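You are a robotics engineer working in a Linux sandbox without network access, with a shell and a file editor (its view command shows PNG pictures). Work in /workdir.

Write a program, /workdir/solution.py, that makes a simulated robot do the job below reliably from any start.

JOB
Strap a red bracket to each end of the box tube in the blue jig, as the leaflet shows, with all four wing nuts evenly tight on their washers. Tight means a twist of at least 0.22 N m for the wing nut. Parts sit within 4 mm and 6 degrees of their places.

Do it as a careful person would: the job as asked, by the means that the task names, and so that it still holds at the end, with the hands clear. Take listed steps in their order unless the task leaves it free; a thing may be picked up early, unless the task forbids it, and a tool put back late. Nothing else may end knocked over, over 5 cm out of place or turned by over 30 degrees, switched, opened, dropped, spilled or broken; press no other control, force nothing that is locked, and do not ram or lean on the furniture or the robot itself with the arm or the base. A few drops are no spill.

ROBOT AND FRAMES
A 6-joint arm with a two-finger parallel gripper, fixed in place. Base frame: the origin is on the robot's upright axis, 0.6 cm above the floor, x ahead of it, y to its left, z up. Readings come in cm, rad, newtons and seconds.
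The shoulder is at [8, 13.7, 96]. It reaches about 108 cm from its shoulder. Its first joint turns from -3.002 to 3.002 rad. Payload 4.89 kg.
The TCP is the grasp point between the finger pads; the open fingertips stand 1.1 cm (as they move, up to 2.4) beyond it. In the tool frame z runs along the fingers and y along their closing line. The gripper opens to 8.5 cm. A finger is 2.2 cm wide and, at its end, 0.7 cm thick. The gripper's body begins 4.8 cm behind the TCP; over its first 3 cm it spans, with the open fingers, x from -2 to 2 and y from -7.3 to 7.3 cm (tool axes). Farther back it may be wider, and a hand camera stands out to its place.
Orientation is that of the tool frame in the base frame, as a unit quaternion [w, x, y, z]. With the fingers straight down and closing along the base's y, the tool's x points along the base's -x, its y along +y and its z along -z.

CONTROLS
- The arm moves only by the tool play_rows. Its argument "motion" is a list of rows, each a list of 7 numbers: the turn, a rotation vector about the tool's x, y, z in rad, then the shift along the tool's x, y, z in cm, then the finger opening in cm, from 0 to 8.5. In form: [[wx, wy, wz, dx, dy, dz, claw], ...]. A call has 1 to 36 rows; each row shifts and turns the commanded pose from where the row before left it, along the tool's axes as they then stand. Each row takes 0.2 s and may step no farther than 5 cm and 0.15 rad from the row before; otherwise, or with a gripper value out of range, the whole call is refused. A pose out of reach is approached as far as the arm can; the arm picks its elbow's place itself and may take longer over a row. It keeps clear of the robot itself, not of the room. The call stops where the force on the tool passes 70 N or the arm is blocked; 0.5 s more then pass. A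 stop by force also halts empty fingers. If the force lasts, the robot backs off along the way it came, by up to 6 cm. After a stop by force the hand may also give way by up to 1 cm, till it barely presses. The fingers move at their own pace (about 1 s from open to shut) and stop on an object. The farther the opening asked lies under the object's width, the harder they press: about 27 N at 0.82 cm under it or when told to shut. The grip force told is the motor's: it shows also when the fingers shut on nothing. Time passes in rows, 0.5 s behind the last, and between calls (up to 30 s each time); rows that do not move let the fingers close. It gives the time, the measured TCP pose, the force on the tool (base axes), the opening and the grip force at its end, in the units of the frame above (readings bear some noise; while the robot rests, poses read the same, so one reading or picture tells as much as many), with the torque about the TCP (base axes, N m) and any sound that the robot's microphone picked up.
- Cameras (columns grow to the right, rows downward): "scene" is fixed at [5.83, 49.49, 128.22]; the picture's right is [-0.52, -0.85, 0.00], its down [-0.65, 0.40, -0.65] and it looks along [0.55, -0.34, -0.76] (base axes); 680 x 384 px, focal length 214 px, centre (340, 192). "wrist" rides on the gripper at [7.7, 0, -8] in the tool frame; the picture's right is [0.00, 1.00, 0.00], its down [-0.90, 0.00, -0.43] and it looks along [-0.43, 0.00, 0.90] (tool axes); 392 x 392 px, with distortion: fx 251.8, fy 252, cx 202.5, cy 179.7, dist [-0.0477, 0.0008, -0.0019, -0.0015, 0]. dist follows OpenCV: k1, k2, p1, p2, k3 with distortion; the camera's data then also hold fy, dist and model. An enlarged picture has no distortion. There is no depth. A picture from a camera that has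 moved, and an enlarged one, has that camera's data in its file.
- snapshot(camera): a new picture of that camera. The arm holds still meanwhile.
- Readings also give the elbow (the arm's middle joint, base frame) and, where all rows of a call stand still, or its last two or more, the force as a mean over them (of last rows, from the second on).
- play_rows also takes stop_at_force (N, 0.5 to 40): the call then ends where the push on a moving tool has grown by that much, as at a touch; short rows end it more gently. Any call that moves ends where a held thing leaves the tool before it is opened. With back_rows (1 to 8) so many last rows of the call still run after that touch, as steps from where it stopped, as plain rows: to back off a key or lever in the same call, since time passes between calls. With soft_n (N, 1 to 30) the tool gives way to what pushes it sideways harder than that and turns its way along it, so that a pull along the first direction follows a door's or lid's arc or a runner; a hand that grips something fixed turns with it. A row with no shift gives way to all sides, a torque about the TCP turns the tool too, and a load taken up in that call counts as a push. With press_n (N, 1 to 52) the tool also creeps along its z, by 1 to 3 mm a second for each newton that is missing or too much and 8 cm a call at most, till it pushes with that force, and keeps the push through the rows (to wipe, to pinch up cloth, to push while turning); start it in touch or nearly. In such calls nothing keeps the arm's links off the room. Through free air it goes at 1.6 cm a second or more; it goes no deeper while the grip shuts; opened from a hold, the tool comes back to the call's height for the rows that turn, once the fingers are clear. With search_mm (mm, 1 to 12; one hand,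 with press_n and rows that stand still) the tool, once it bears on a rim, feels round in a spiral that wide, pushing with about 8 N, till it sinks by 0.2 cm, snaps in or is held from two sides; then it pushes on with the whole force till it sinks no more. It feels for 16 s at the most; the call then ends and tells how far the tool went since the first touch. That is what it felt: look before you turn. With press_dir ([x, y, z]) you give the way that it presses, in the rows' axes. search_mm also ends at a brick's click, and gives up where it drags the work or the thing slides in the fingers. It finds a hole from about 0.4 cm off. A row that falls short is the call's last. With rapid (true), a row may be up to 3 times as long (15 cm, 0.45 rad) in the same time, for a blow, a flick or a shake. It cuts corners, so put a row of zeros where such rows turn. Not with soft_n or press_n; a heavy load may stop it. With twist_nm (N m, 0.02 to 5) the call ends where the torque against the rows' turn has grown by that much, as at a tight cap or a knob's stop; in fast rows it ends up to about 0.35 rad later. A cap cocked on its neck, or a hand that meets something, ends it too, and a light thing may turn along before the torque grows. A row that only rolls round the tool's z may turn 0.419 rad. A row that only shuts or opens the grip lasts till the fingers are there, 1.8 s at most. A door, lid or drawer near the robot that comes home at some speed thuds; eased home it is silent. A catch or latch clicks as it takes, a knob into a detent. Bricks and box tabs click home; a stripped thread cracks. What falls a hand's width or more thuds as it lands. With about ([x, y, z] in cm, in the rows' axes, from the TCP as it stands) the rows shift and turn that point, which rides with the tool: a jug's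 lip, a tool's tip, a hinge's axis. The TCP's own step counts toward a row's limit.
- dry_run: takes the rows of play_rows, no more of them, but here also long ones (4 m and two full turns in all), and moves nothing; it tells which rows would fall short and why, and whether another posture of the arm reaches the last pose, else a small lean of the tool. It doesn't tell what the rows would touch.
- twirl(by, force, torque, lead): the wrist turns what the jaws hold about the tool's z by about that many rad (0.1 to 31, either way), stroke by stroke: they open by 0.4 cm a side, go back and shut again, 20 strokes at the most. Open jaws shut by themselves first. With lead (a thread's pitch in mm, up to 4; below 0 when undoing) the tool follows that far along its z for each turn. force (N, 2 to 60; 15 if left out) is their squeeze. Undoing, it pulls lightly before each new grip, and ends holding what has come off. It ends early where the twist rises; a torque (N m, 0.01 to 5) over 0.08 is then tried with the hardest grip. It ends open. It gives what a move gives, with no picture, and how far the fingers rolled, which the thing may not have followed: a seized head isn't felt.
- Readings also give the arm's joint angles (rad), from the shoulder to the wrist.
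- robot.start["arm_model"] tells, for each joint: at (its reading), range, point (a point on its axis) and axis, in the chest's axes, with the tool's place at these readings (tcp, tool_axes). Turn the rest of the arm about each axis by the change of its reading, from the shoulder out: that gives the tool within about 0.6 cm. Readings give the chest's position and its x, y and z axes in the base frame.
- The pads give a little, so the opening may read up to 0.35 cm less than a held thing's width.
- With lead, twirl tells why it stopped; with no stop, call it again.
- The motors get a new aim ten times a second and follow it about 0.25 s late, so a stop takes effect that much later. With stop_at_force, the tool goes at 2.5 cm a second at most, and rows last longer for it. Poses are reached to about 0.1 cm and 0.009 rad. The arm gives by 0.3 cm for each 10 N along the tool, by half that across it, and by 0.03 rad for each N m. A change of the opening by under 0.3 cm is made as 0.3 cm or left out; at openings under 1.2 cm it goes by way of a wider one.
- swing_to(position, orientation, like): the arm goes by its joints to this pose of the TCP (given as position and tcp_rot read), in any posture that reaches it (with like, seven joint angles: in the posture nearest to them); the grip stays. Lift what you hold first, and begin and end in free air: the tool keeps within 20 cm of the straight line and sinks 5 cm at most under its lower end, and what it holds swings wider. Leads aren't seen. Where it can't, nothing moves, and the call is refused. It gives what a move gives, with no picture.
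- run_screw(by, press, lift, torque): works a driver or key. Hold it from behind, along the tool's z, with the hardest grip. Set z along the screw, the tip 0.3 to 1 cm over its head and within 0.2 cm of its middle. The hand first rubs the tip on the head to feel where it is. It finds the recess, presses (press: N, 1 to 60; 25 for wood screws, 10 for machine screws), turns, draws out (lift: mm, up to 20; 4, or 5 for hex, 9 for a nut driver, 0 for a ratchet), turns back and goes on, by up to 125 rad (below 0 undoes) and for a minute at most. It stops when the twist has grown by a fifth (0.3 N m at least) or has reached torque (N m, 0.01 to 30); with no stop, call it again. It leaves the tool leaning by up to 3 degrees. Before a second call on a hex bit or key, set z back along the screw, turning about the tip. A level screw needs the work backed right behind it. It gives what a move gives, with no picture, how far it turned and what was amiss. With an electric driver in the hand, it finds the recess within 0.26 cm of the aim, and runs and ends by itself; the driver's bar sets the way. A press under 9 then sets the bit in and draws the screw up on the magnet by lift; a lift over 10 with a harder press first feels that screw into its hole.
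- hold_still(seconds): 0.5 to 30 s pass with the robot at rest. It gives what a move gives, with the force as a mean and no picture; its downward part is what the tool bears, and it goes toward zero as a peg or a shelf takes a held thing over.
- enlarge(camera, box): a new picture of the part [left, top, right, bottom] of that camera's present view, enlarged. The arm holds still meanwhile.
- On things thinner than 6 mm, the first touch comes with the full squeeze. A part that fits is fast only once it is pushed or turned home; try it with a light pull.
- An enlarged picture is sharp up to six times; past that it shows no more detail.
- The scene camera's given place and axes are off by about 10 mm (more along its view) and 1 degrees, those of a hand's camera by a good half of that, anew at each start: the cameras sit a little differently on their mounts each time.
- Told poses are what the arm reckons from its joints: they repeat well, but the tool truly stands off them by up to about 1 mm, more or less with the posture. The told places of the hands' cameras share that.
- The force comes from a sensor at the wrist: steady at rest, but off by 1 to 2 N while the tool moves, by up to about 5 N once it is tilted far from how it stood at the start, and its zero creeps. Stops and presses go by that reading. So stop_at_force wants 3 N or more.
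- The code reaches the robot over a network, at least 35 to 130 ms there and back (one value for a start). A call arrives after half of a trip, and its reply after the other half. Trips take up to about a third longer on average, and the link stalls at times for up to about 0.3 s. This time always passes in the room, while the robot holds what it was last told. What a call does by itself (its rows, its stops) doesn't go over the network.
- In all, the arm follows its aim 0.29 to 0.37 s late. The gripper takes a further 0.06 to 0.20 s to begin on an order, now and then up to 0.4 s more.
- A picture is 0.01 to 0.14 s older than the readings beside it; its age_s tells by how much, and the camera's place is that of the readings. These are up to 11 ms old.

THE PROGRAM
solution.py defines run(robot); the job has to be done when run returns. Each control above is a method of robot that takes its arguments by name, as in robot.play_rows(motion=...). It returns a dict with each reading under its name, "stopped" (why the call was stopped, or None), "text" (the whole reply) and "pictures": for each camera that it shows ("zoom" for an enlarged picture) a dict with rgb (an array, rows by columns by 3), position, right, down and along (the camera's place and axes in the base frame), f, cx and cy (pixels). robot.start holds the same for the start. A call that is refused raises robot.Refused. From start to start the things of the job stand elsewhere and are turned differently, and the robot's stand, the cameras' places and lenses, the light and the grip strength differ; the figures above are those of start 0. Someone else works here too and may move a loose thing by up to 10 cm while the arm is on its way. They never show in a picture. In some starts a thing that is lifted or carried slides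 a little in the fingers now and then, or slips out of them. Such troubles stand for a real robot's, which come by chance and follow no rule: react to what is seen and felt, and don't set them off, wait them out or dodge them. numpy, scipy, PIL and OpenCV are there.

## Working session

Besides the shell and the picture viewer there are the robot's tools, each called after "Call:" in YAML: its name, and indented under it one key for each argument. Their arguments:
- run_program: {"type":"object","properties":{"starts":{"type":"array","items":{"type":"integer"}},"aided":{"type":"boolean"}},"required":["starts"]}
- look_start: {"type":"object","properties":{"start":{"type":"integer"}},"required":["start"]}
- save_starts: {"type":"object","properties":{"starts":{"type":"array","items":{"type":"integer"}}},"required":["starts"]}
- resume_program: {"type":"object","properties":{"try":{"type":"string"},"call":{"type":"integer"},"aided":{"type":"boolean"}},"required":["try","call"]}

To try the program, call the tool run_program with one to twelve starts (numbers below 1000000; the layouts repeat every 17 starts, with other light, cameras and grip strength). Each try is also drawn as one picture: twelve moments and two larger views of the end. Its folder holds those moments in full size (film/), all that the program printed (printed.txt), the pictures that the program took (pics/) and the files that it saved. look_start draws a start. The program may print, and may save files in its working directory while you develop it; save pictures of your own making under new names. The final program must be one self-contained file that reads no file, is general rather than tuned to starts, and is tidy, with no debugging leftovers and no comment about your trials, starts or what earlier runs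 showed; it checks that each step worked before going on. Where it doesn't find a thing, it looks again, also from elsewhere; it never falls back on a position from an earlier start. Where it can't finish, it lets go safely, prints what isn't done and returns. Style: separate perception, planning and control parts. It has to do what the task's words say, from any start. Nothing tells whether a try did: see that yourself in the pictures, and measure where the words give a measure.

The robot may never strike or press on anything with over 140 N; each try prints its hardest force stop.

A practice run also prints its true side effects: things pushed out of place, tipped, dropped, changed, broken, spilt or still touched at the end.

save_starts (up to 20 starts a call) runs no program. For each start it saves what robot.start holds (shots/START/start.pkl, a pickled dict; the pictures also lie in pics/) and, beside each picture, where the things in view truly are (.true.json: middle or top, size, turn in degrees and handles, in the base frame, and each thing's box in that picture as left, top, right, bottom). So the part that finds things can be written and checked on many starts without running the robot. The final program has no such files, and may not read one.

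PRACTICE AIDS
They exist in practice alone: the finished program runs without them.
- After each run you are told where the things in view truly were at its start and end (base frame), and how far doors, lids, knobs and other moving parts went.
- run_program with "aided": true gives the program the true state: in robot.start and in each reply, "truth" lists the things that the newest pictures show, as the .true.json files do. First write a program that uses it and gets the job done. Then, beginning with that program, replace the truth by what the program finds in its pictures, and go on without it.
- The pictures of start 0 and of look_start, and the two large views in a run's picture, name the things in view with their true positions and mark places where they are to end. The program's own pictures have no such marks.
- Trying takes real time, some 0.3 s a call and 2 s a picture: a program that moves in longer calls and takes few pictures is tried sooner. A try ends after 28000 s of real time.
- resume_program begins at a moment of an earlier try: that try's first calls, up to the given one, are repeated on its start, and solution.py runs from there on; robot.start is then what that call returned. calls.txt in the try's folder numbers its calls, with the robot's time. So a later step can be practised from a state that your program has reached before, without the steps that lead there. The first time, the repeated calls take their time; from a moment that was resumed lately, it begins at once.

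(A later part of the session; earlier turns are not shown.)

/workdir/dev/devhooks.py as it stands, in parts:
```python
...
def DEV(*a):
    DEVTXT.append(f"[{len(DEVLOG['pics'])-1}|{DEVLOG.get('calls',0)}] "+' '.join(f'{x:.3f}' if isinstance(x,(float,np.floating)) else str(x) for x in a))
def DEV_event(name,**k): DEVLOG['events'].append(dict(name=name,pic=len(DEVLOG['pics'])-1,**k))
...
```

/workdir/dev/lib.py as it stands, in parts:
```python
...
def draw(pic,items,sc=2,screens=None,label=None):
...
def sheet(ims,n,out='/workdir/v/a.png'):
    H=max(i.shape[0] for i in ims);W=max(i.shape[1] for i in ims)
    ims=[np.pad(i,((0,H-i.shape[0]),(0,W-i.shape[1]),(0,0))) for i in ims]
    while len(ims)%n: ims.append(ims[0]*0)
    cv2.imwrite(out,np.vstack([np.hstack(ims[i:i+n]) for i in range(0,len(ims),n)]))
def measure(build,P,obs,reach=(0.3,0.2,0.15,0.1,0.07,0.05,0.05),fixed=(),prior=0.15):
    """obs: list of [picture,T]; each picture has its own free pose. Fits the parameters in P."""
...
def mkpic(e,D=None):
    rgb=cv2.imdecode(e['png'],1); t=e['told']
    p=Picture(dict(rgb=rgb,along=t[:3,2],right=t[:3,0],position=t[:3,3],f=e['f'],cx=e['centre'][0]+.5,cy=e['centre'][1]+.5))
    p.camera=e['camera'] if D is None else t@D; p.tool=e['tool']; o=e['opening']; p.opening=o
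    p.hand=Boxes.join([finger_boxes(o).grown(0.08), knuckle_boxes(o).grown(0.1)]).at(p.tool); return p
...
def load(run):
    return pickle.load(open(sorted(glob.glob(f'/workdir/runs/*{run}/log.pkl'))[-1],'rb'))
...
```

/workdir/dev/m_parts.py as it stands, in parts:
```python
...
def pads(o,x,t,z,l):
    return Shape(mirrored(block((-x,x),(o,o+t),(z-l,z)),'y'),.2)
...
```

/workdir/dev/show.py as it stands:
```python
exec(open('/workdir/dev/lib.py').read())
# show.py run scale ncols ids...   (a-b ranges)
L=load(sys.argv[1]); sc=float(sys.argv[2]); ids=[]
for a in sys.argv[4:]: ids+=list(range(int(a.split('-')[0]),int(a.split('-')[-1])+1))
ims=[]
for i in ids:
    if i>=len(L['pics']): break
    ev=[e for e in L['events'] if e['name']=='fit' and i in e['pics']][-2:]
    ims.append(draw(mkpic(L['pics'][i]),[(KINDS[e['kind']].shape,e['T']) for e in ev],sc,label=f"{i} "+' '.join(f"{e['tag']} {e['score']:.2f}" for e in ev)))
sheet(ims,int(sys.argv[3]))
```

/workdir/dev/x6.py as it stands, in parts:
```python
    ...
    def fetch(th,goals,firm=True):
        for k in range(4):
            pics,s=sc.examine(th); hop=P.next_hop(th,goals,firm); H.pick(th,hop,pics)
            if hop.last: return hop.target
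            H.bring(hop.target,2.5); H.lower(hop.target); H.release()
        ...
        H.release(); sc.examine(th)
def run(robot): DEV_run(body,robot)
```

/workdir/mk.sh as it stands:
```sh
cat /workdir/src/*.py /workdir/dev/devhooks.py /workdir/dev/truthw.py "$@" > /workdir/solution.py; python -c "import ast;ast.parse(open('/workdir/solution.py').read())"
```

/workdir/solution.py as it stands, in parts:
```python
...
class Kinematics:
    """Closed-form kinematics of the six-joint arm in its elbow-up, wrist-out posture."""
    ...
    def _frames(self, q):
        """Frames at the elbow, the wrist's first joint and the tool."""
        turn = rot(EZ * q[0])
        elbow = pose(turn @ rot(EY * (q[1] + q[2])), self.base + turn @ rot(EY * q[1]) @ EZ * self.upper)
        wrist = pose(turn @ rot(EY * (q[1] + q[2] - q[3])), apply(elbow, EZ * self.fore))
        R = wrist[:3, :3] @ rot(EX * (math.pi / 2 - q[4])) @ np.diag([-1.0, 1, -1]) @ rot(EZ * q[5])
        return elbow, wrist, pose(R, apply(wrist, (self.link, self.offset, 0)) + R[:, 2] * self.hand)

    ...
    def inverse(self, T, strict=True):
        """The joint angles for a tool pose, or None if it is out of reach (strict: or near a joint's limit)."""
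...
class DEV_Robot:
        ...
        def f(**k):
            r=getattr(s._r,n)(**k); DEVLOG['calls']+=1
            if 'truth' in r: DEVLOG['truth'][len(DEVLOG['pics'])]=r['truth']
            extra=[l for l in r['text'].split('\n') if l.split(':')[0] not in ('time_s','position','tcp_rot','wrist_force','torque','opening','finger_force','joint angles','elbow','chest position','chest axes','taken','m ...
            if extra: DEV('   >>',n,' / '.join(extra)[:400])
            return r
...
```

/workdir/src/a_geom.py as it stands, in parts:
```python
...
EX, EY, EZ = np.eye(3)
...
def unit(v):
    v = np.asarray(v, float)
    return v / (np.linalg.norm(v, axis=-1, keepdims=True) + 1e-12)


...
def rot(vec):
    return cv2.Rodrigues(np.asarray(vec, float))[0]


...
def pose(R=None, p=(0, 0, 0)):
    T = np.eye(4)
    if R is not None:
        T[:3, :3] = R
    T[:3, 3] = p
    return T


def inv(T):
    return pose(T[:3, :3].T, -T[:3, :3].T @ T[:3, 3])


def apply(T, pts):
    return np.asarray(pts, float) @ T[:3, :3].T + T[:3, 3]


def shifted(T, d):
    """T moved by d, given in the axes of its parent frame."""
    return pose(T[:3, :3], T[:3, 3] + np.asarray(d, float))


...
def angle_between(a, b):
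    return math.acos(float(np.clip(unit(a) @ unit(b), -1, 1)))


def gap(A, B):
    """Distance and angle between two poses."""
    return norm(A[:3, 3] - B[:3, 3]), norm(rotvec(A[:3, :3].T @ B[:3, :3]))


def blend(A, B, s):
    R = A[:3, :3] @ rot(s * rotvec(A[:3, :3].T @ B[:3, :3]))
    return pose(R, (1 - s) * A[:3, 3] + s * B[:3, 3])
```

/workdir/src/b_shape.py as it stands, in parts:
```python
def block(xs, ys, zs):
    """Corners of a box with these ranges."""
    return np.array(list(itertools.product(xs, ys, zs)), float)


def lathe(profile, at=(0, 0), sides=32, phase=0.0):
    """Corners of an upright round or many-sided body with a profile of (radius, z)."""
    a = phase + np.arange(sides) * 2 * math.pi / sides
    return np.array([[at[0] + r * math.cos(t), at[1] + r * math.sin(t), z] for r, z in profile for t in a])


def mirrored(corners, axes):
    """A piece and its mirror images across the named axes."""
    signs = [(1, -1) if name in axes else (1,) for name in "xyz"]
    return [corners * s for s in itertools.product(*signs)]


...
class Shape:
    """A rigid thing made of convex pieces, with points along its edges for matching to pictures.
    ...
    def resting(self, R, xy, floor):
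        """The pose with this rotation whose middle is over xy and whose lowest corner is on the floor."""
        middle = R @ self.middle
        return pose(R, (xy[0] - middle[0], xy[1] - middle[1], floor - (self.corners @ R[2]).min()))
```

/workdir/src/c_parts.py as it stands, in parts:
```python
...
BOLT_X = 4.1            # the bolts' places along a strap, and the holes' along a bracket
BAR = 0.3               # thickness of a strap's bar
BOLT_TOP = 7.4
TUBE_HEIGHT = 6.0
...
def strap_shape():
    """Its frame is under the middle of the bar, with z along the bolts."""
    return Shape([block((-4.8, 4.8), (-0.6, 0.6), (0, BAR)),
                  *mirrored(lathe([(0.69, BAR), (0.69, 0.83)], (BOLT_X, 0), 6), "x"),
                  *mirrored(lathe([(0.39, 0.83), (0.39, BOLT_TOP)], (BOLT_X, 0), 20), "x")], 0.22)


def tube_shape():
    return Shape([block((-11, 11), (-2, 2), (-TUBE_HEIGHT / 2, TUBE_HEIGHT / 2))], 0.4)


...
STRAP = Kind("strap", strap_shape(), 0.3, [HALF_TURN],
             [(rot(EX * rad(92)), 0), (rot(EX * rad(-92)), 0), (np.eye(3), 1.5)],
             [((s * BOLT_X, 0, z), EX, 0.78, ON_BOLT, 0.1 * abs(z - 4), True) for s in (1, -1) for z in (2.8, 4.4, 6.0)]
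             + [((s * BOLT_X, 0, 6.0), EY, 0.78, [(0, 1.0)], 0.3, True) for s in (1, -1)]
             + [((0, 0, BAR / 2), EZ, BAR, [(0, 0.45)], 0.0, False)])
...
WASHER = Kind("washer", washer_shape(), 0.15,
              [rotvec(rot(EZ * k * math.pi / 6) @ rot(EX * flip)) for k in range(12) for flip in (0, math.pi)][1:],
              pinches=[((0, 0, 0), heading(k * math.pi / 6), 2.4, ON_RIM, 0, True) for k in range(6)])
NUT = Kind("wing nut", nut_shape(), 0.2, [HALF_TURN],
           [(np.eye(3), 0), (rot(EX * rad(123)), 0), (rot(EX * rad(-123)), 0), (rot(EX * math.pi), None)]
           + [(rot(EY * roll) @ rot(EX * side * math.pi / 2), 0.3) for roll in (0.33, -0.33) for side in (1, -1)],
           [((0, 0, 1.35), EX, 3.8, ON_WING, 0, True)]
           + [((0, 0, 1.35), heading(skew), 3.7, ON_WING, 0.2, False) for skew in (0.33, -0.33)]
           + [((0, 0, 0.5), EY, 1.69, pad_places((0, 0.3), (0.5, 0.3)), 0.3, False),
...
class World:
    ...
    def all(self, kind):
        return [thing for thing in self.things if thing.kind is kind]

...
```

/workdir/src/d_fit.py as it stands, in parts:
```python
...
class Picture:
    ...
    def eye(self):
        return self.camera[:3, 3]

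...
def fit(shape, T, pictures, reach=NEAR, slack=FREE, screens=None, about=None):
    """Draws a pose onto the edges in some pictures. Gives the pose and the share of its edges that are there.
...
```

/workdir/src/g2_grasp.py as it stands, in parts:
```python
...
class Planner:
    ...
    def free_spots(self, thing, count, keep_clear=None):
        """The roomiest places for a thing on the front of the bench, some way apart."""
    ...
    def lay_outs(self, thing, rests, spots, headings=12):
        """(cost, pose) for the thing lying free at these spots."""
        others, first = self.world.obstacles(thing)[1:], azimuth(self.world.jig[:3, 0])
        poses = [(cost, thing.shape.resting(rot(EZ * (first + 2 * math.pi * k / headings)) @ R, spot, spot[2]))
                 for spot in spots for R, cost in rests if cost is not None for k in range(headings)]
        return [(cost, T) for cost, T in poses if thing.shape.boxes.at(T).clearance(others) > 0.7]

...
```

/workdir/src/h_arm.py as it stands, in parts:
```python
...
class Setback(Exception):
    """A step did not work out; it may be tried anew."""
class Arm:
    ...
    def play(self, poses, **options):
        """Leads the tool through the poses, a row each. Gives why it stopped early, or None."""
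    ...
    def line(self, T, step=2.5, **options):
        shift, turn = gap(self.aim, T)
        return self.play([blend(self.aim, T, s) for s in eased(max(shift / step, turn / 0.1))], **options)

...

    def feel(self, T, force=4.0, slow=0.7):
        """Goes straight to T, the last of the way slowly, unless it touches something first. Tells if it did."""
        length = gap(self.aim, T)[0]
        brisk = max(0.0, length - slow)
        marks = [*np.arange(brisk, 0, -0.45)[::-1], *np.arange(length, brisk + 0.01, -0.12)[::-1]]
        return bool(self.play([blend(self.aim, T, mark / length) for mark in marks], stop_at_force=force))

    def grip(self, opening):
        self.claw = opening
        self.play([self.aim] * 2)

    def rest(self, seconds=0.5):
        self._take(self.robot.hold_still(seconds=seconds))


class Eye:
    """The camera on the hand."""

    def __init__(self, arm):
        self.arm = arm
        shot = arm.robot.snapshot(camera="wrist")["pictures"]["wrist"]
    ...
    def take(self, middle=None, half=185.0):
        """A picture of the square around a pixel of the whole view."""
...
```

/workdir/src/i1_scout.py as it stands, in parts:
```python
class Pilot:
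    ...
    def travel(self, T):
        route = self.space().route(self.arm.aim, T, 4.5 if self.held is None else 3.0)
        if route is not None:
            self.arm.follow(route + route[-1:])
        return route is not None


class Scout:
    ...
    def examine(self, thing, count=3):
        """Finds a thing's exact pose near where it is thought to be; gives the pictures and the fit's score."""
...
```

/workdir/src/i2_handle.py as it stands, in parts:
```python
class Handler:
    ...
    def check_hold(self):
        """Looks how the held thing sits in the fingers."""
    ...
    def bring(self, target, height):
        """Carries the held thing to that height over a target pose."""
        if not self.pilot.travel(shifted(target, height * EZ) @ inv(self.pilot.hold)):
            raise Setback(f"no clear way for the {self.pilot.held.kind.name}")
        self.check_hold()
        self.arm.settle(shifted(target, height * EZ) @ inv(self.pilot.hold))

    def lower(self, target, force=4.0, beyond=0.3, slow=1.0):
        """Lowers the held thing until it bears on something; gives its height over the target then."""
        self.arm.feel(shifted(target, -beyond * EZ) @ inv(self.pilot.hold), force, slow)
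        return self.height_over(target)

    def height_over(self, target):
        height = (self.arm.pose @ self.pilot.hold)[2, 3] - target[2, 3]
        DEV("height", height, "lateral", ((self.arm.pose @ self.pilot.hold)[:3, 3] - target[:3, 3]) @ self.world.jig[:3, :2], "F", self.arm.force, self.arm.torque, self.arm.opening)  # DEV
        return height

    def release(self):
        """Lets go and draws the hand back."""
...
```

View /workdir/v/a.png

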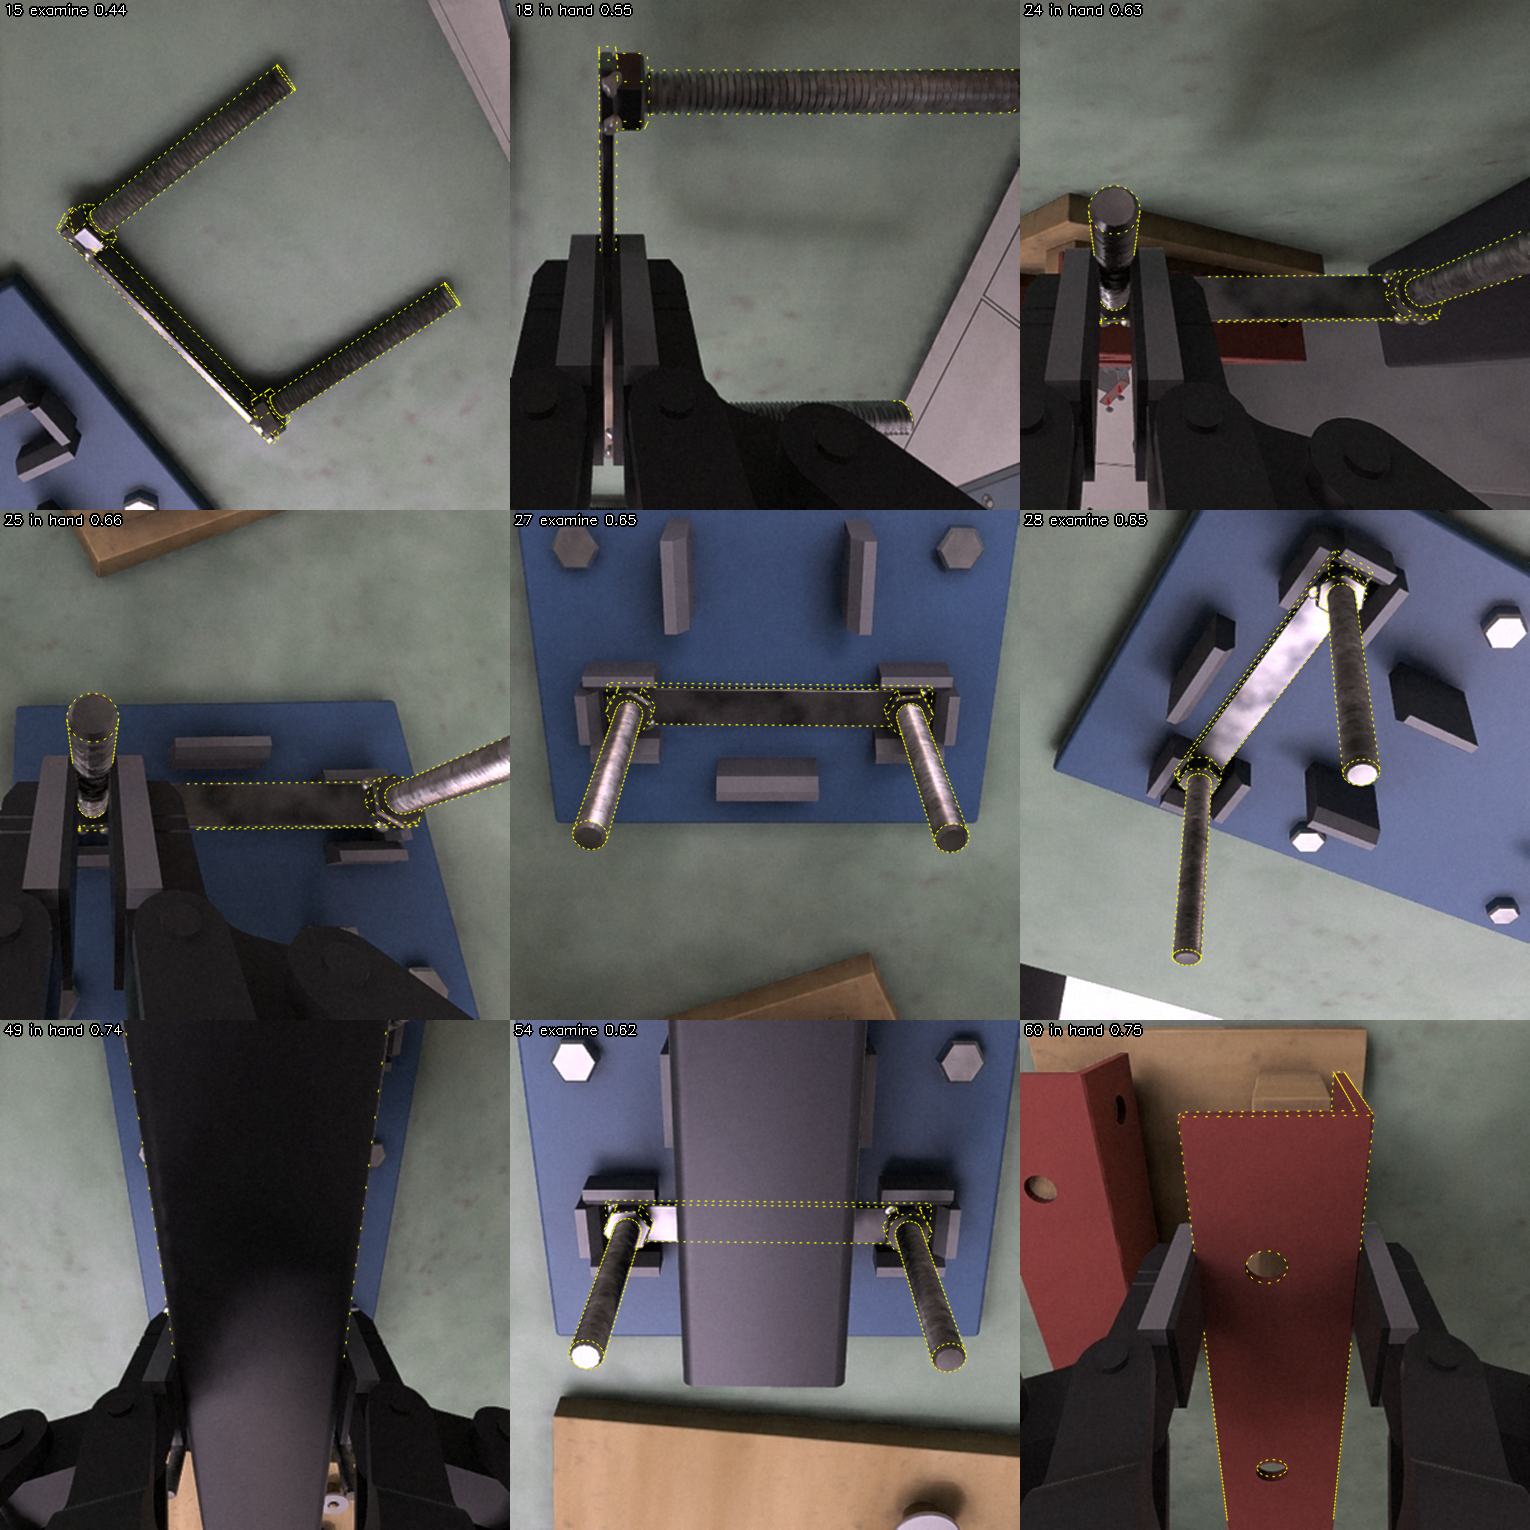

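```bash
cd /workdir
python - <<'E'
exec(open('/workdir/dev/lib.py').read())
L=load('013_start7')
def strap(L,W,t,bx,br,H,hr,hh,ch):
    return Shape([block((-L,L),(-W,W),(0,t))]+mirrored(lathe([(hr,t),(hr,hh)],(bx,0),6),'x')+mirrored(lathe([(br,hh),(br,H-ch),(br-ch,H)],(bx,0),24),'x'),.21)
P=dict(L=4.8,W=.6,t=.3,bx=4.1,br=.39,H=7.4,hr=.69,hh=.83,ch=.07)
obs=[[mkpic(L['pics'][i]),e['T']] for e in L['events'] if e['name']=='fit' and e['kind']=='strap' and e['tag']=='examine' for i in e['pics']]
measure(strap,P,obs,reach=(.15,.1,.1,.07,.05,.05),fixed=('bx',))
def tube(L,W,H,r):
    pts=[(sy*(W-r+r*math.cos(a)),sz*(H-r+r*math.sin(a))) for sy in(1,-1) for sz in(1,-1) for a in np.linspace(0,math.pi/2,4)]
    return Shape([np.array([[x,y,z] for x in(-L,L) for y,z in pts])],.41)
obs=[[mkpic(L['pics'][i]),e['T']] for e in L['events'] if e['name']=='fit' and e['kind']=='tube' and e['tag']=='examine' for i in e['pics']]
for r in (.01,.2,.3,.4,.5):
    sh=tube(11,2,3,r)
    print(r,[(round(s,2),round(T[2,3]-74.105,2),round(math.degrees(angle_between(T[:3,2],EZ)),1)) for T,s in (fit(sh,obs[k][1],[o[0] for o in obs[k:k+3]]) for k in(0,3))])
E
```

```text
{'L': 4.683, 'W': 0.582, 't': 0.216, 'bx': 4.1, 'br': 0.376, 'H': 7.329, 'hr': 0.712, 'hh': 0.717, 'ch': 0.071}
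0.01 [(0.69, np.float64(2.0), 1.6), (0.63, np.float64(2.94), 4.5)]
0.2 [(0.82, np.float64(2.16), 1.0), (0.68, np.float64(3.17), 1.4)]
0.3 [(0.86, np.float64(2.19), 0.3), (0.68, np.float64(3.23), 0.3)]
0.4 [(0.85, np.float64(2.22), 0.4), (0.68, np.float64(3.28), 1.7)]
0.5 [(0.79, np.float64(2.26), 1.0), (0.65, np.float64(3.37), 3.3)]
```

```bash
cd /workdir && python - <<'E'
p='/workdir/src/c_parts.py'; s=open(p).read()
s=s.replace("BAR = 0.3               #","BAR = 0.25              #").replace("BOLT_TOP = 7.4","BOLT_TOP = 7.35")
s=s.replace('''    return Shape([block((-4.8, 4.8), (-0.6, 0.6), (0, BAR)),
                  *mirrored(lathe([(0.69, BAR), (0.69, 0.83)], (BOLT_X, 0), 6), "x"),
                  *mirrored(lathe([(0.39, 0.83), (0.39, BOLT_TOP)], (BOLT_X, 0), 20), "x")], 0.22)''','''    bolt = lathe([(0.385, 0.75), (0.385, BOLT_TOP - 0.07), (0.31, BOLT_TOP)], (BOLT_X, 0), 20)
    head = lathe([(0.7, BAR), (0.7, 0.75)], (BOLT_X, 0), 6)
    return Shape([block((-4.7, 4.7), (-0.6, 0.6), (0, BAR)), *mirrored(head, "x"), *mirrored(bolt, "x")], 0.22)''')
s=s.replace('''    return Shape([block((-11, 11), (-2, 2), (-TUBE_HEIGHT / 2, TUBE_HEIGHT / 2))], 0.4)''','''    corner = [(11, 1.7 + 0.3 * math.cos(a), TUBE_HEIGHT / 2 - 0.3 + 0.3 * math.sin(a)) for a in np.radians([0, 30, 60, 90])]
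    return Shape([np.concatenate(mirrored(np.array(corner), "xyz"))], 0.4)''')
open(p,'w').write(s)
p='/workdir/src/h_arm.py'; s=open(p).read()
a=s.index('    def feel('); b=s.index('    def grip(')
s=s[:a]+'''    def feel(self, T, force=4.0, slow=0.7):
        """Goes straight to T, the last of the way slowly, unless it touches something first. Tells if it did.

        A jolt can pass for a touch, so only a stop that comes twice at the same place counts.
        """
        start, last = self.aim, -1.0
        length = gap(start, T)[0]
        for _ in range(6):
            done = (self.aim - start)[:3, 3] @ unit((T - start)[:3, 3])
            if done < last + 0.06:
                break
            marks, last = [done], done
            while marks[-1] < length - 1e-6:
                brisk = len(marks) > (4 if done else 1) and marks[-1] + 0.4 < length - slow
                marks.append(min(length, marks[-1] + (0.4 if brisk else 0.12)))
            if len(marks) < 2 or not self.play([blend(start, T, m / length) for m in marks[1:]], stop_at_force=force):
                return False
        return True

'''+s[b:]
open(p,'w').write(s)
p='/workdir/src/i2_handle.py'; s=open(p).read()
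s=s.replace('''        if not self.pilot.travel(shifted(target, height * EZ) @ inv(self.pilot.hold)):
            raise Setback(f"no clear way for the {self.pilot.held.kind.name}")
        self.check_hold()
''','''        tool = shifted(target, height * EZ) @ inv(self.pilot.hold)
        if not any(self.pilot.travel(shifted(tool, above * EZ)) for above in (0, 2, 4)):
            raise Setback(f"no clear way for the {self.pilot.held.kind.name}")
        if gap(self.arm.aim, tool)[0] > 1:
            self.arm.line(tool, 1.0)
        self.check_hold()
''')
open(p,'w').write(s)
p='/workdir/dev/x6.py'; s=open(p).read()
s=s.replace("def run(robot)","""    bolts=[]
    for st in W.all(STRAP):
        sc.examine(st); bolts+=list(apply(st.pose,[(4.1,0,BOLT_TOP),(-4.1,0,BOLT_TOP)]))
    for th,b in zip(W.all(WASHER),bolts):
        T=fetch(th,[(0,pose(J[:3,:3],[*b[:2],J[2,3]+7.0])@k) for k in WASHER.twins]); T=shifted(T,-.35*EZ); H.bring(T,3.5)
        if H.lower(T,slow=1.6)>.55:
            eye.take((196,260),50); arm.play([arm.aim]*3,press_n=5,search_mm=3); H.height_over(T)
        H.release(); th.pose=T; sc.examine(th,2)
    for th in W.all(NUT):
        sc.examine(th)
        goals=[(c+2*up+abs(a),shifted(NUT.shape.resting(T[:3,:3]@rot(EX*a),T[:3,3],W.bench),up*EZ)) for c,T in P.lay_outs(th,NUT.rests[:1],P.free_spots(th,3)) for a in (0,.3,-.3) for up in (0,.4)]
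        T=fetch(th,goals,False); H.bring(T,2.5); H.lower(T,beyond=.6,slow=1.3); H.release(); sc.examine(th)
        DEV_event('state',D=eye.correction,jig=J,world=[(t.kind.name,t.pose) for t in W.things],bolts=bolts); DEV('checkpoint')
def run(robot)""")
open(p,'w').write(s)
E
sh mk.sh dev/x6.py
```

```text
(no output)
```

Call:
run_program:
  starts: [7]
  aided: true

```text
start 7: the program ran to its end; ended at 698 s after 391 calls; force stops 1, the hardest at 742 N; side effects: none; picture: runs/014_start7/film.png
truly, at the start (base frame, cm): box tube middle [13.9, 79.9, 76.3], turned -157.0 degrees; black bolt strap middle [48.5, 64.3, 73.8], turned -34.0 degrees; red angle bracket middle [23.7, 68.6, 77.1], turned -109.0 degrees; large washer middle [66.4, 38.0, 75.6], turned -138.0 degrees; large washer middle [70.4, 33.5, 75.6], turned -138.0 degrees; black bolt strap middle [62.8, 51.3, 73.8], turned -35.0 degrees; red angle bracket middle [30.9, 66.3, 77.1], turned -109.0 degrees; large washer middle [70.0, 41.3, 75.6], turned -138.0 degrees; large washer middle [74.1, 36.9, 75.6], turned -138.0 degrees; wing nut middle [67.7, 29.8, 75.3], turned 5.0 degrees; wing nut middle [54.5, 24.4, 74.1], turned -125.0 degrees; wing nut middle [58.8, 22.6, 74.1], turned -45.0 degrees; wing nut middle [76.7, 40.6, 74.1], turned 85.0 degrees; square picket middle [69.5, 14.6, 84.0], turned -41.0 degrees; square picket middle [72.5, 18.0, 84.0], turned -41.0 degrees; peg board middle [66.5, 34.1, 74.6], turned -48.0 degrees
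truly, at the end (base frame, cm): box tube middle [47.3, 47.5, 77.3], turned -41.0 degrees; red angle bracket middle [54.4, 41.3, 78.7], turned 49.0 degrees; large washer middle [42.9, 56.8, 80.7], turned -75.0 degrees; large washer middle [37.4, 50.7, 80.7], turned -4.0 degrees; black bolt strap middle [54.2, 41.4, 77.8], turned 49.0 degrees; red angle bracket middle [39.9, 53.9, 78.7], turned -133.0 degrees; large washer middle [56.9, 44.5, 80.7], turned 6.0 degrees; large washer middle [76.7, 35.4, 74.6], turned -164.0 degrees; wing nut middle [36.5, 34.4, 74.3], turned 119.0 degrees; wing nut middle [54.5, 24.4, 74.1], turned -125.0 degrees; wing nut middle [58.8, 22.6, 74.1], turned -45.0 degrees; wing nut middle [76.7, 40.6, 74.1], turned 85.0 degrees; batten board middle [26.7, 67.6, 76.0], turned -19.0 degrees; peg board middle [66.5, 34.1, 74.6], turned -48.0 degrees; leaflet middle [66.5, 66.7, 88.0], turned -39.0 degrees; square picket middle [69.5, 14.6, 84.0], turned -41.0 degrees
ond=.6,slow=1.3); H.release(); sc.examine(th)
                                                                                         ~~~~~~~~~~^^^^
  File "solution.py", line 1283, in examine
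    T, score = fit(thing.shape, thing.pose, pictures, (2 * thing.kind.cell, *NEAR), FREE, screens)
               ~~~^^^^^^^^^^^^^^^^^^^^^^^^^^^^^^^^^^^^^^^^^^^^^^^^^^^^^^^^^^^^^^^^^^^^^^^^^^^^^^^^
  File "solution.py", line 617, in fit
    J, miss, weight, distinct = map(np.concatenate, (rows, misses, weights, distincts))
    ^^^^^^^^^^^^^^^^^^^^^^^^^
ValueError: need at least one array to concatenate
```

```bash
cd /workdir && sed -n '/examine tube/,$p' runs/014_start7/log.txt | grep -v -E "lifted|last look|examine [a-z ]+ [0-9.]+$" | cut -c1-200
```

```text
[46|155] examine tube 0.86 at [-46.3    2.37   2.2 ] tilt 0.3 moved [ 0.01 -0.01  0.  ] [0.2 0.2 0.4] | truth-fit [-0.01  0.01 -0.01] tilt 0
[46|155] plan tube 2 checked; [(0, 0, 4.0, 0.2)]
[47|160] gripped 4.010 of 4.000 69.200 F [-0.8  0.2  0.5] off [ 0.084  0.033 -0.002]
[48|162] in hand tube 0.85 at [-46.37   2.46   6.19] tilt 0.9 moved [-0.    0.    0.01] [ 0.5 -0.5  0.1] | truth-fit [-0.   -0.   -0.01] tilt 0
[49|164] in hand tube 0.80 at [-0.04  0.    7.38] tilt 0.1 moved [-0.   -0.    0.03] [-0.1  0.2 -0.1] | truth-fit [-0.06  0.02 -0.02] tilt 1
[49|167] height 1.424 lateral [-0.006 -0.035] F [-0.6 -0.6 -5.8] [0.02 0.04 0.  ] 4.010
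[52|176] examine tube 0.68 at [ 0.05 -0.02  3.23] tilt 0.4 moved [ 0.05  0.01 -1.49] [-0.2  0.1 -0.1] | truth-fit [ 0.05 -0.03 -0.03] tilt 0
[55|182] examine strap 0.65 at [ 9.27 -0.01  3.68] tilt 0.1 moved [-0.    0.01  0.01] [ 0.1 -0.1 -0.1] | truth-fit [ 0.04 -0.08  0.02] tilt 0
[58|188] examine bracket 0.85 at [-31.52   0.4    3.  ] tilt 0.3 moved [-0.03  0.07  0.  ] [-0.   0.3  0.5] | truth-fit [ 0.03 -0.07 -0.01] tilt 90
[58|188] plan bracket 2 checked; [(0, 0, 3.8, 0.5)]
[59|193] gripped 3.760 of 3.800 66.300 F [-0.5 -1.5  2.5] off [-0.003 -0.018 -0.007]
[60|195] in hand bracket 0.82 at [-31.5    0.4    6.97] tilt 0.2 moved [0.01 0.   0.04] [ 0.1  0.4 -0. ] | truth-fit [0.07 0.02 0.07] tilt 90
[61|197] in hand bracket 0.80 at [9.43 0.16 7.35] tilt 0.5 moved [ 0.03 -0.02 -0.01] [0.1 0.6 0.1] | truth-fit [0.02 0.03 0.05] tilt 90
[61|202] height -0.083 lateral [-0.002 -0.023] F [-0.2 -0.1 -2.5] [-0.03  0.04  0.  ] 3.760
[64|211] examine bracket 0.79 at [9.51 0.05 4.64] tilt 0.4 moved [-0.    0.09  0.02] [0.1 0.3 0.1] | truth-fit [ 0.08 -0.02 -0.04] tilt 90
[67|217] examine strap 0.64 at [-9.43 -0.03  3.7 ] tilt 0.2 moved [-0.07  0.    0.03] [-0.1  0.  -0.3] | truth-fit [ 0.03  0.04 -0.  ] tilt 0
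[70|223] examine bracket 0.81 at [-24.59   3.28   2.94] tilt 0.2 moved [-0.04 -0.06 -0.06] [ 0.2 -0.1  0.5] | truth-fit [0.04 0.06 0.05] tilt 90
[70|223] plan bracket 2 checked; [(0, 0, 3.8, 0.2)]
[71|228] gripped 3.760 of 3.800 65.900 F [-0.9 -1.9  0.2] off [ 0.031  0.025 -0.035]
[72|230] in hand bracket 0.80 at [-24.59   3.23   6.88] tilt 0.6 moved [-0.    0.01  0.01] [-0.1  0.5  0. ] | truth-fit [ 0.03 -0.01 -0.01] tilt 90
[73|233] in hand bracket 0.77 at [-9.66 -0.07  7.24] tilt 0.4 moved [ 0.01 -0.01 -0.01] [-0.2  0.2 -0.1] | truth-fit [-0.02 -0.05 -0.06] tilt 90
[73|236] height -0.109 lateral [-0.007 -0.023] F [-0.1  0.  -5. ] [-0.14  0.09 -0.01] 3.760
[76|245] examine bracket 0.70 at [-9.69 -0.04  4.64] tilt 0.3 moved [-0.01  0.02  0.05] [ 0.1 -0.2  0. ] | truth-fit [ 0.08 -0.01 -0.04] tilt 90
[79|251] examine strap 0.60 at [-9.42 -0.04  3.68] tilt 0.2 moved [ 0.01 -0.   -0.02] [ 0.1 -0.4 -0.1] | truth-fit [ 0.09 -0.03  0.02] tilt 0
[82|257] examine strap 0.61 at [9.24 0.03 3.68] tilt 0.3 moved [-0.02  0.04  0.  ] [-0.1  0.3  0.3] | truth-fit [0.07 0.02 0.01] tilt 0
[85|263] examine washer 0.83 at [20.73  5.44  1.5 ] tilt 0.1 moved [-0.06 -0.01 -0.  ] [-0.   0.1 -3.8] | truth-fit [ 0.06  0.01 -0.  ] tilt 0
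[85|263] plan washer 13 checked; [(0, 0, 2.4, 1.1)]
[86|268] gripped 2.390 of 2.400 68.800 F [-0.3  0.4 -0.2] off [-0.051  0.037 -0.026]
[87|270] in hand washer 0.80 at [20.73  5.42  5.49] tilt 2.2 moved [-0.03  0.01  0.01] [0.1 2.2 0. ] | truth-fit [-0.06  0.03 -0.01] tilt 0
[88|272] in hand washer 0.79 at [-9.4   4.06 10.1 ] tilt 0.3 moved [-0.01  0.01  0.02] [-0.2  0.1  0. ] | truth-fit [-0.01 -0.06  0.  ] tilt 2
[88|275] height 0.149 lateral [ 0.006 -0.034] F [ 0.3 -0.1  0.7] [0.04 0.03 0.  ] 2.390
[90|282] examine washer 0.85 at [-9.45  4.    6.67] tilt 0.7 moved [-0.02 -0.05  0.02] [-0.3 -0.6  1.4] | truth-fit [ 0.03 -0.02 -0.07] tilt 0
[93|288] examine washer 0.80 at [26.71  4.79  1.5 ] tilt 1.5 moved [-0.06  0.09 -0.  ] [-0.6  1.4  3. ] | truth-fit [ 0.06 -0.09  0.  ] tilt 0
[93|288] plan washer 13 checked; [(2, 0, 2.4, 1.1)]
[94|293] gripped 2.360 of 2.400 68.400 F [-0.2  0.1  0.1] off [ 0.005  0.007 -0.019]
[95|295] in hand washer 0.77 at [26.7   4.71  5.53] tilt 2.4 moved [-0.08  0.01  0.  ] [-0.4  2.7  0. ] | truth-fit [-0.01  0.07  0.03] tilt 0
[96|297] in hand washer 0.77 at [-9.39 -4.12 10.22] tilt 0.2 moved [-0.11  0.   -0.01] [ 0.1  0.  -0. ] | truth-fit [-0.01  0.01  0.13] tilt 2
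[96|302] height 0.195 lateral [ 0.009 -0.01 ] F [-0.2  0.3  3. ] [ 0.05  0.02 -0.01] 2.240
[98|309] examine washer 0.85 at [-9.47 -4.14  6.66] tilt 1.7 moved [-0.02  0.01  0.01] [-1.  -1.5  1.2] | truth-fit [ 0.01 -0.03 -0.06] tilt 0
[101|315] examine washer 0.83 at [21.3  10.41  1.5 ] tilt 1.7 moved [-0.03  0.1   0.  ] [0.8 1.5 3.4] | truth-fit [ 0.03 -0.1  -0.  ] tilt 0
[101|315] plan washer 13 checked; [(2, 0, 2.4, 1.2)]
[102|320] gripped 2.360 of 2.400 68.800 F [-0.6  0.1  0.2] off [ 0.021  0.038 -0.022]
[103|322] in hand washer 0.82 at [21.29 10.43  5.51] tilt 2.2 moved [-0.03  0.    0.01] [ 0.3  0.7 -0. ] | truth-fit [-0.05  0.02  0.01] tilt 0
[104|324] in hand washer 0.81 at [ 9.26  4.12 10.2 ] tilt 0.7 moved [0.   0.01 0.02] [ 0.2 -0.5 -0. ] | truth-fit [ 0.02 -0.05  0.  ] tilt 2
[104|327] height 0.126 lateral [0.007 0.04 ] F [-0.2  0.3  0.9] [-0.05 -0.04  0.  ] 2.360
[106|334] examine washer 0.85 at [9.3  4.15 6.67] tilt 1.1 moved [0.04 0.02 0.02] [-0.6 -0.9  0.9] | truth-fit [ 0.07 -0.06 -0.08] tilt 0
[109|340] examine washer 0.79 at [27.28  9.76  1.5 ] tilt 1.0 moved [-0.04  0.06 -0.  ] [ 0.3  1.  11.5] | truth-fit [ 0.04 -0.06 -0.  ] tilt 0
[109|340] plan washer 13 checked; [(1, 0, 2.4, 1.2)]
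[110|345] gripped 2.200 of 2.400 68.900 F [-0.3 -0.1 -0.1] off [ 0.044 -0.008 -0.035]
[110|346]    >> play_rows stopped in row 4: the held thing left the tool; the commanded pose is now the measured one
[111|347] in hand washer 0.00 at [27.23  9.69  5.46] tilt 1.6 moved [-0.05 -0.   -0.01] [-0.   0.6  0. ] | truth-fit [-0.09  3.17  4.91] tilt 0
[112|349] in hand washer 0.00 at [ 9.22 -4.06 10.15] tilt 0.3 moved [0. 0. 0.] [-0. -0. -0.] | truth-fit [3.99 7.1  3.55] tilt 0
[112|353] height 0.891 lateral [ 0.042 -0.018] F [0.  0.  0.7] [ 0.02 -0.04  0.01] 0.000
[113|355]    >> play_rows the tool went since the first touch: [0.19, 0.0, 0.0]
[113|355] height 0.881 lateral [0.186 0.14 ] F [-1.3  1.2  4.4] [-0.03 -0.03  0.  ] 0.000
[115|362] recognise washer [(0.13, 0.18), (0.12, 0.43), (0.09, 0.22), (0.06, 0.49), (0.05, 0.53), (0.05, 0.33)]
[115|362] examine washer 0.53 at [ 8.69 -2.51  0.24] tilt 0.9 moved [-0.58  1.56 -6.41] [  0.4   0.8 -18.8] | truth-fit [0.68 6.59 6.36] tilt 0
[118|368] recognise wing nut [(0.42, 0.68), (0.25, 0.28), (0.21, 0.69), (0.21, 0.18), (0.2, 0.68), (0.2, 0.68)]
[118|368] examine wing nut 0.69 at [26.92 -0.02  1.22] tilt 90.5 moved [-0.25 -0.16 -0.03] [ 14.9 -13.6   0.1] | truth-fit [ 0.03 -0.04 -0.02] tilt 90
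[121|374] recognise wing nut [(0.44, 0.66), (0.26, 0.28), (0.2, 0.36), (0.19, 0.66), (0.18, 0.66), (0.18, 0.66)]
[121|374] examine wing nut 0.66 at [26.95 -0.04  1.23] tilt 90.4 moved [ 0.03 -0.03  0.02] [ 0.3 -0.4 -0. ] | truth-fit [-0.   -0.01 -0.04] tilt 90
[121|374] plan wing nut 7 checked; [(11, 64, 3.7, 2.6)]
[122|379] gripped 2.560 of 3.700 68.300 F [-0.3 -0.2  4.8] off [-0.014  0.027 -0.235]
[123|381] in hand wing nut 0.18 at [26.87 -0.04  5.05] tilt 93.1 moved [-0.04 -0.01 -0.02] [ 0.2  2.8 -0.5] | truth-fit [ 0.09 -0.44 -0.05] tilt 98
[124|383] in hand wing nut 0.24 at [  0.4  -16.43   2.82] tilt 21.0 moved [ 0.03 -0.    0.01] [-0.   4.   0.1] | truth-fit [ 0.04 -0.47  0.08] tilt 21
[124|388] height -0.058 lateral [-0.06   0.037] F [ 1.2 -3.  -0.5] [ 0.1  -0.08  0.4 ] 2.530
[124|391]    >> play_rows the forearm leant on something, up to 99 N / hardest press of base, trunk or arm so far: 42 N / stops so far: 1, the hardest at 742 N / stopped in row 1: the force on the too
[124|391] Traceback (most recent call last):
  File "solution.py", line 1406, in DEV_run
    try: body(DEV_Robot(robot))
         ~~~~^^^^^^^^^^^^^^^^^^
  File "solution.py", line 1483, in body
    T=fetch(th,goals,False); H.bring(T,2.5); H.lower(T,beyond=.6,slow=1.3); H.release(); sc.examine(th)
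                                                                                         ~~~~~~~~~~^^^^
  File "solution.py", line 1283, in examine
    T, score = fit(thing.shape, thing.pose, pictures, (2 * thing.kind.cell, *NEAR), FREE, screens)
               ~~~^^^^^^^^^^^^^^^^^^^^^^^^^^^^^^^^^^^^^^^^^^^^^^^^^^^^^^^^^^^^^^^^^^^^^^^^^^^^^^^^
  File "solution.py", line 617, in fit
    J, miss, weight, distinct = map(np.concatenate, (rows, misses, weights, distincts))
    ^^^^^^^^^^^^^^^^^^^^^^^^^
ValueError: need at least one array to concatenate

[124|391] real 550.454 cpu 45.326
```

```bash
cd /workdir
grep "forearm" runs/014_start7/log.txt; tail -5 runs/014_start7/calls.txt | cut -c1-900; ls runs/014_start7/film
```

```text
[124|391]    >> play_rows the forearm leant on something, up to 99 N / hardest press of base, trunk or arm so far: 42 N / stops so far: 1, the hardest at 742 N / stopped in row 1: the force on the tool passed its limit at 742 N (the readings are from after the stop); the commanded pose is now the measured one
387 692.1 s play_rows
388 693.4 s play_rows
389 694.9 s play_rows
390 696.7 s play_rows
391 698.4 s play_rows
00_0s.png
01_21s.png
02_58s.png
03_82s.png
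04_112s.png
05_164s.png
06_214s.png
07_299s.png
08_375s.png
09_468s.png
10_642s.png
11_698s.png
```

View /workdir/runs/014_start7/film.png

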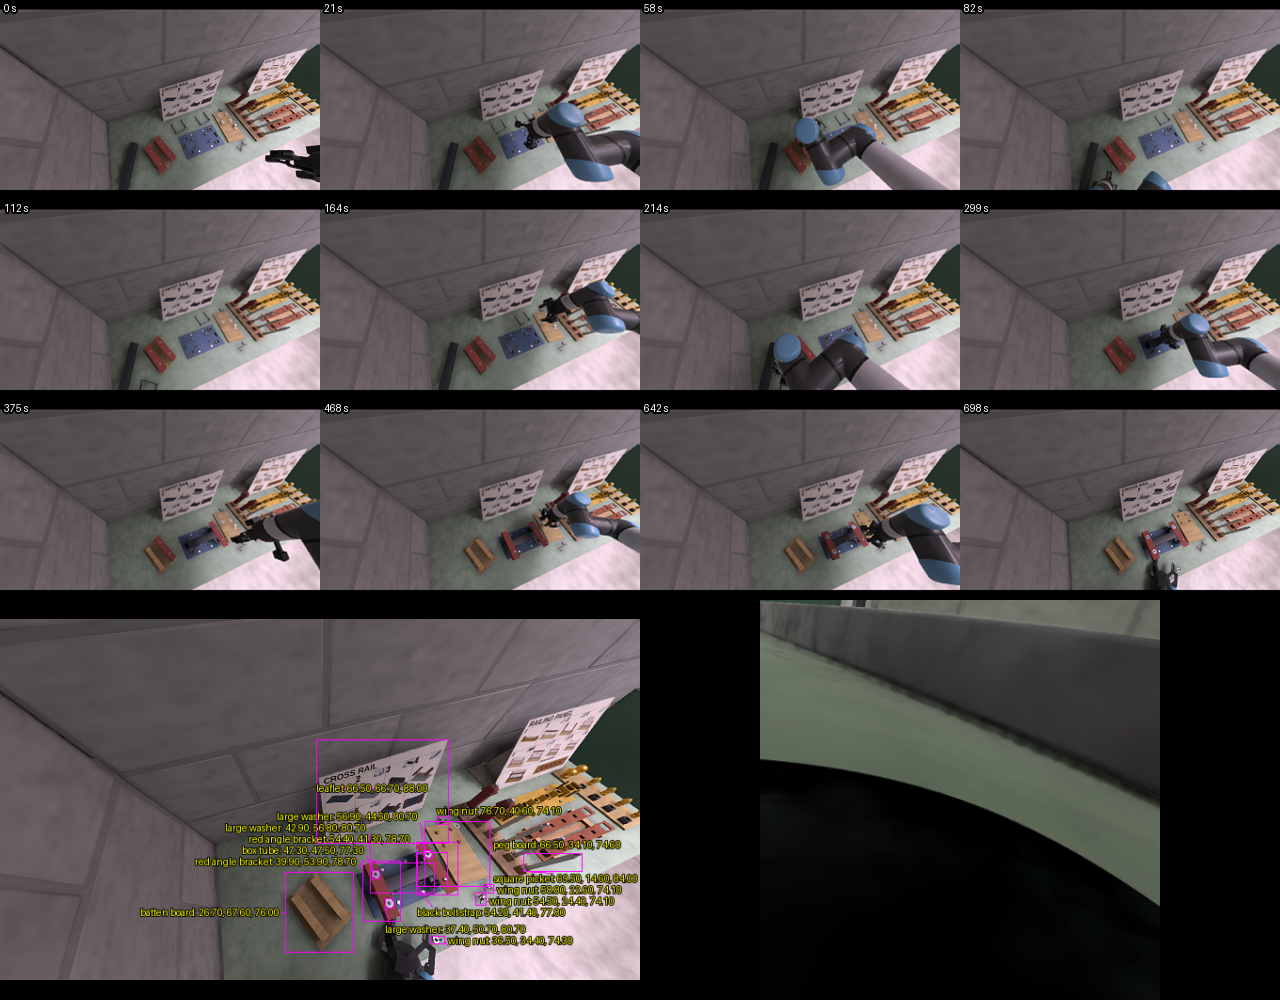

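```bash
cd /workdir && python - <<'E'
exec(open('/workdir/dev/lib.py').read())
L=load('014_start7'); kin=Kinematics(pickle.load(open('/workdir/shots/7/start.pkl','rb')))
T=L['pics'][124]['tool']; J=L['events'][-1]['jig']; print(inv(J)@T); 
for d in (0,-2.5):
  for b in (0,5):
    X=shifted(T,EZ*d-b*T[:3,2]); q=kin.inverse(X,False); print(d,b,q, None if q is None else [f[:3,3] for f in kin._frames(q)], X[:3,3]-kin.hand*X[:3,2])
print(kin.base,kin.limits.T)
e=L['events'][-1]
ims=[draw(mkpic(L['pics'][i]),[(NUT.shape,x['T']) for x in L['events'] if x['name']=='fit' and i in x['pics'] and x['kind']=='wing nut'],1) for i in (120,122,123,124)]
sheet(ims,4)
E
cat > dev/x7.py <<'E'
def run(robot):
    s=robot.start; print({k:s[k] for k in ('position','tcp_rot','joint angles','elbow','opening','wrist_force')})
    robot.snapshot(camera='wrist'); robot.snapshot(camera='scene')
E
cp dev/x7.py solution.py
```

```text
[[ -0.246  -0.666   0.705  -1.119]
 [ -0.324   0.742   0.587 -17.639]
 [ -0.914  -0.084  -0.398   4.063]
 [  0.      0.      0.      1.   ]]
0 0 [1.011 1.017 2.356 4.238 2.48  0.499] [array([ 25.185,  30.617, 118.362]), array([20.428, 23.024, 80.2  ]), array([34.7  , 35.069, 78.167])] [12.496 35.615 87.796]
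0 5 [1.133 0.932 2.422 4.1   2.569 0.645] [array([ 20.453,  30.901, 121.333]), array([16.955, 23.42 , 83.013]), array([30.114, 35.182, 80.156])] [ 7.911 35.728 89.785]
-2.5 0 [1.011 1.096 2.32  4.282 2.48  0.499] [array([ 26.063,  32.019, 115.435]), array([20.428, 23.024, 77.7  ]), array([34.7  , 35.069, 75.667])] [12.496 35.615 85.296]
-2.5 5 [1.133 1.017 2.39  4.154 2.569 0.645] [array([ 21.313,  32.741, 118.338]), array([16.955, 23.42 , 80.513]), array([30.114, 35.182, 77.656])] [ 7.911 35.728 87.285]
[ 6.   -0.01 96.  ] [[-2.907 -1.598  0.25  -1.092  0.3   -2.994]
 [ 2.907  1.895  2.802  4.705  2.8    2.994]]
```

View /workdir/v/a.png

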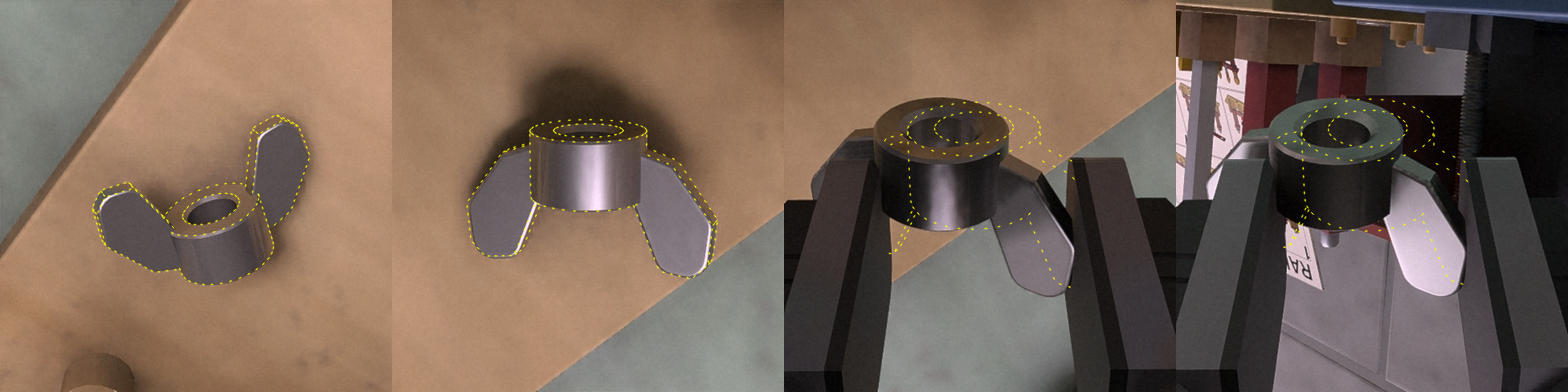

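Call:
resume_program:
  try: "014_start7"
  call: 390

```text
start 7: the program ran to its end; ended at 697 s after 2 calls; force stops 0; side effects: none; picture: runs/015_start7/film.png
truly, at the start (base frame, cm): box tube middle [13.9, 79.9, 76.3], turned -157.0 degrees; black bolt strap middle [48.5, 64.3, 73.8], turned -34.0 degrees; red angle bracket middle [23.7, 68.6, 77.1], turned -109.0 degrees; large washer middle [66.4, 38.0, 75.6], turned -138.0 degrees; large washer middle [70.4, 33.5, 75.6], turned -138.0 degrees; black bolt strap middle [62.8, 51.3, 73.8], turned -35.0 degrees; red angle bracket middle [30.9, 66.3, 77.1], turned -109.0 degrees; large washer middle [70.0, 41.3, 75.6], turned -138.0 degrees; large washer middle [74.1, 36.9, 75.6], turned -138.0 degrees; wing nut middle [67.7, 29.8, 75.3], turned 5.0 degrees; wing nut middle [54.5, 24.4, 74.1], turned -125.0 degrees; wing nut middle [58.8, 22.6, 74.1], turned -45.0 degrees; wing nut middle [76.7, 40.6, 74.1], turned 85.0 degrees; square picket middle [69.5, 14.6, 84.0], turned -41.0 degrees; square picket middle [72.5, 18.0, 84.0], turned -41.0 degrees; peg board middle [66.5, 34.1, 74.6], turned -48.0 degrees
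truly, at the end (base frame, cm): box tube middle [47.3, 47.5, 77.3], turned -41.0 degrees; black bolt strap middle [40.1, 53.7, 77.8], turned 49.0 degrees; red angle bracket middle [54.4, 41.3, 78.7], turned 49.0 degrees; large washer middle [42.9, 56.8, 80.7], turned -75.0 degrees; large washer middle [37.4, 50.7, 80.7], turned -4.0 degrees; black bolt strap middle [54.2, 41.4, 77.8], turned 49.0 degrees; red angle bracket middle [39.9, 53.9, 78.7], turned -133.0 degrees; large washer middle [56.9, 44.5, 80.7], turned 6.0 degrees; wing nut middle [36.5, 34.4, 74.3], turned 119.0 degrees; wing nut middle [54.5, 24.4, 74.1], turned -125.0 degrees; wing nut middle [58.8, 22.6, 74.1], turned -45.0 degrees; wing nut middle [76.7, 40.6, 74.1], turned 85.0 degrees; batten board middle [26.7, 67.6, 76.0], turned -19.0 degrees; peg board middle [66.5, 34.1, 74.6], turned -48.0 degrees; square picket middle [69.5, 14.6, 84.0], turned -41.0 degrees
{'position': [30.06, 35.22, 77.2], 'tcp_rot': [0.578, -0.031, 0.815, -0.034], 'joint angles': [1.154, 1.101, 0.0, 2.337, 4.273, 2.628, 0.571], 'elbow': [20.7, 34.89, 115.19], 'opening': 4.41, 'wrist_force': [1.1, -2.5, -1.4]}
```

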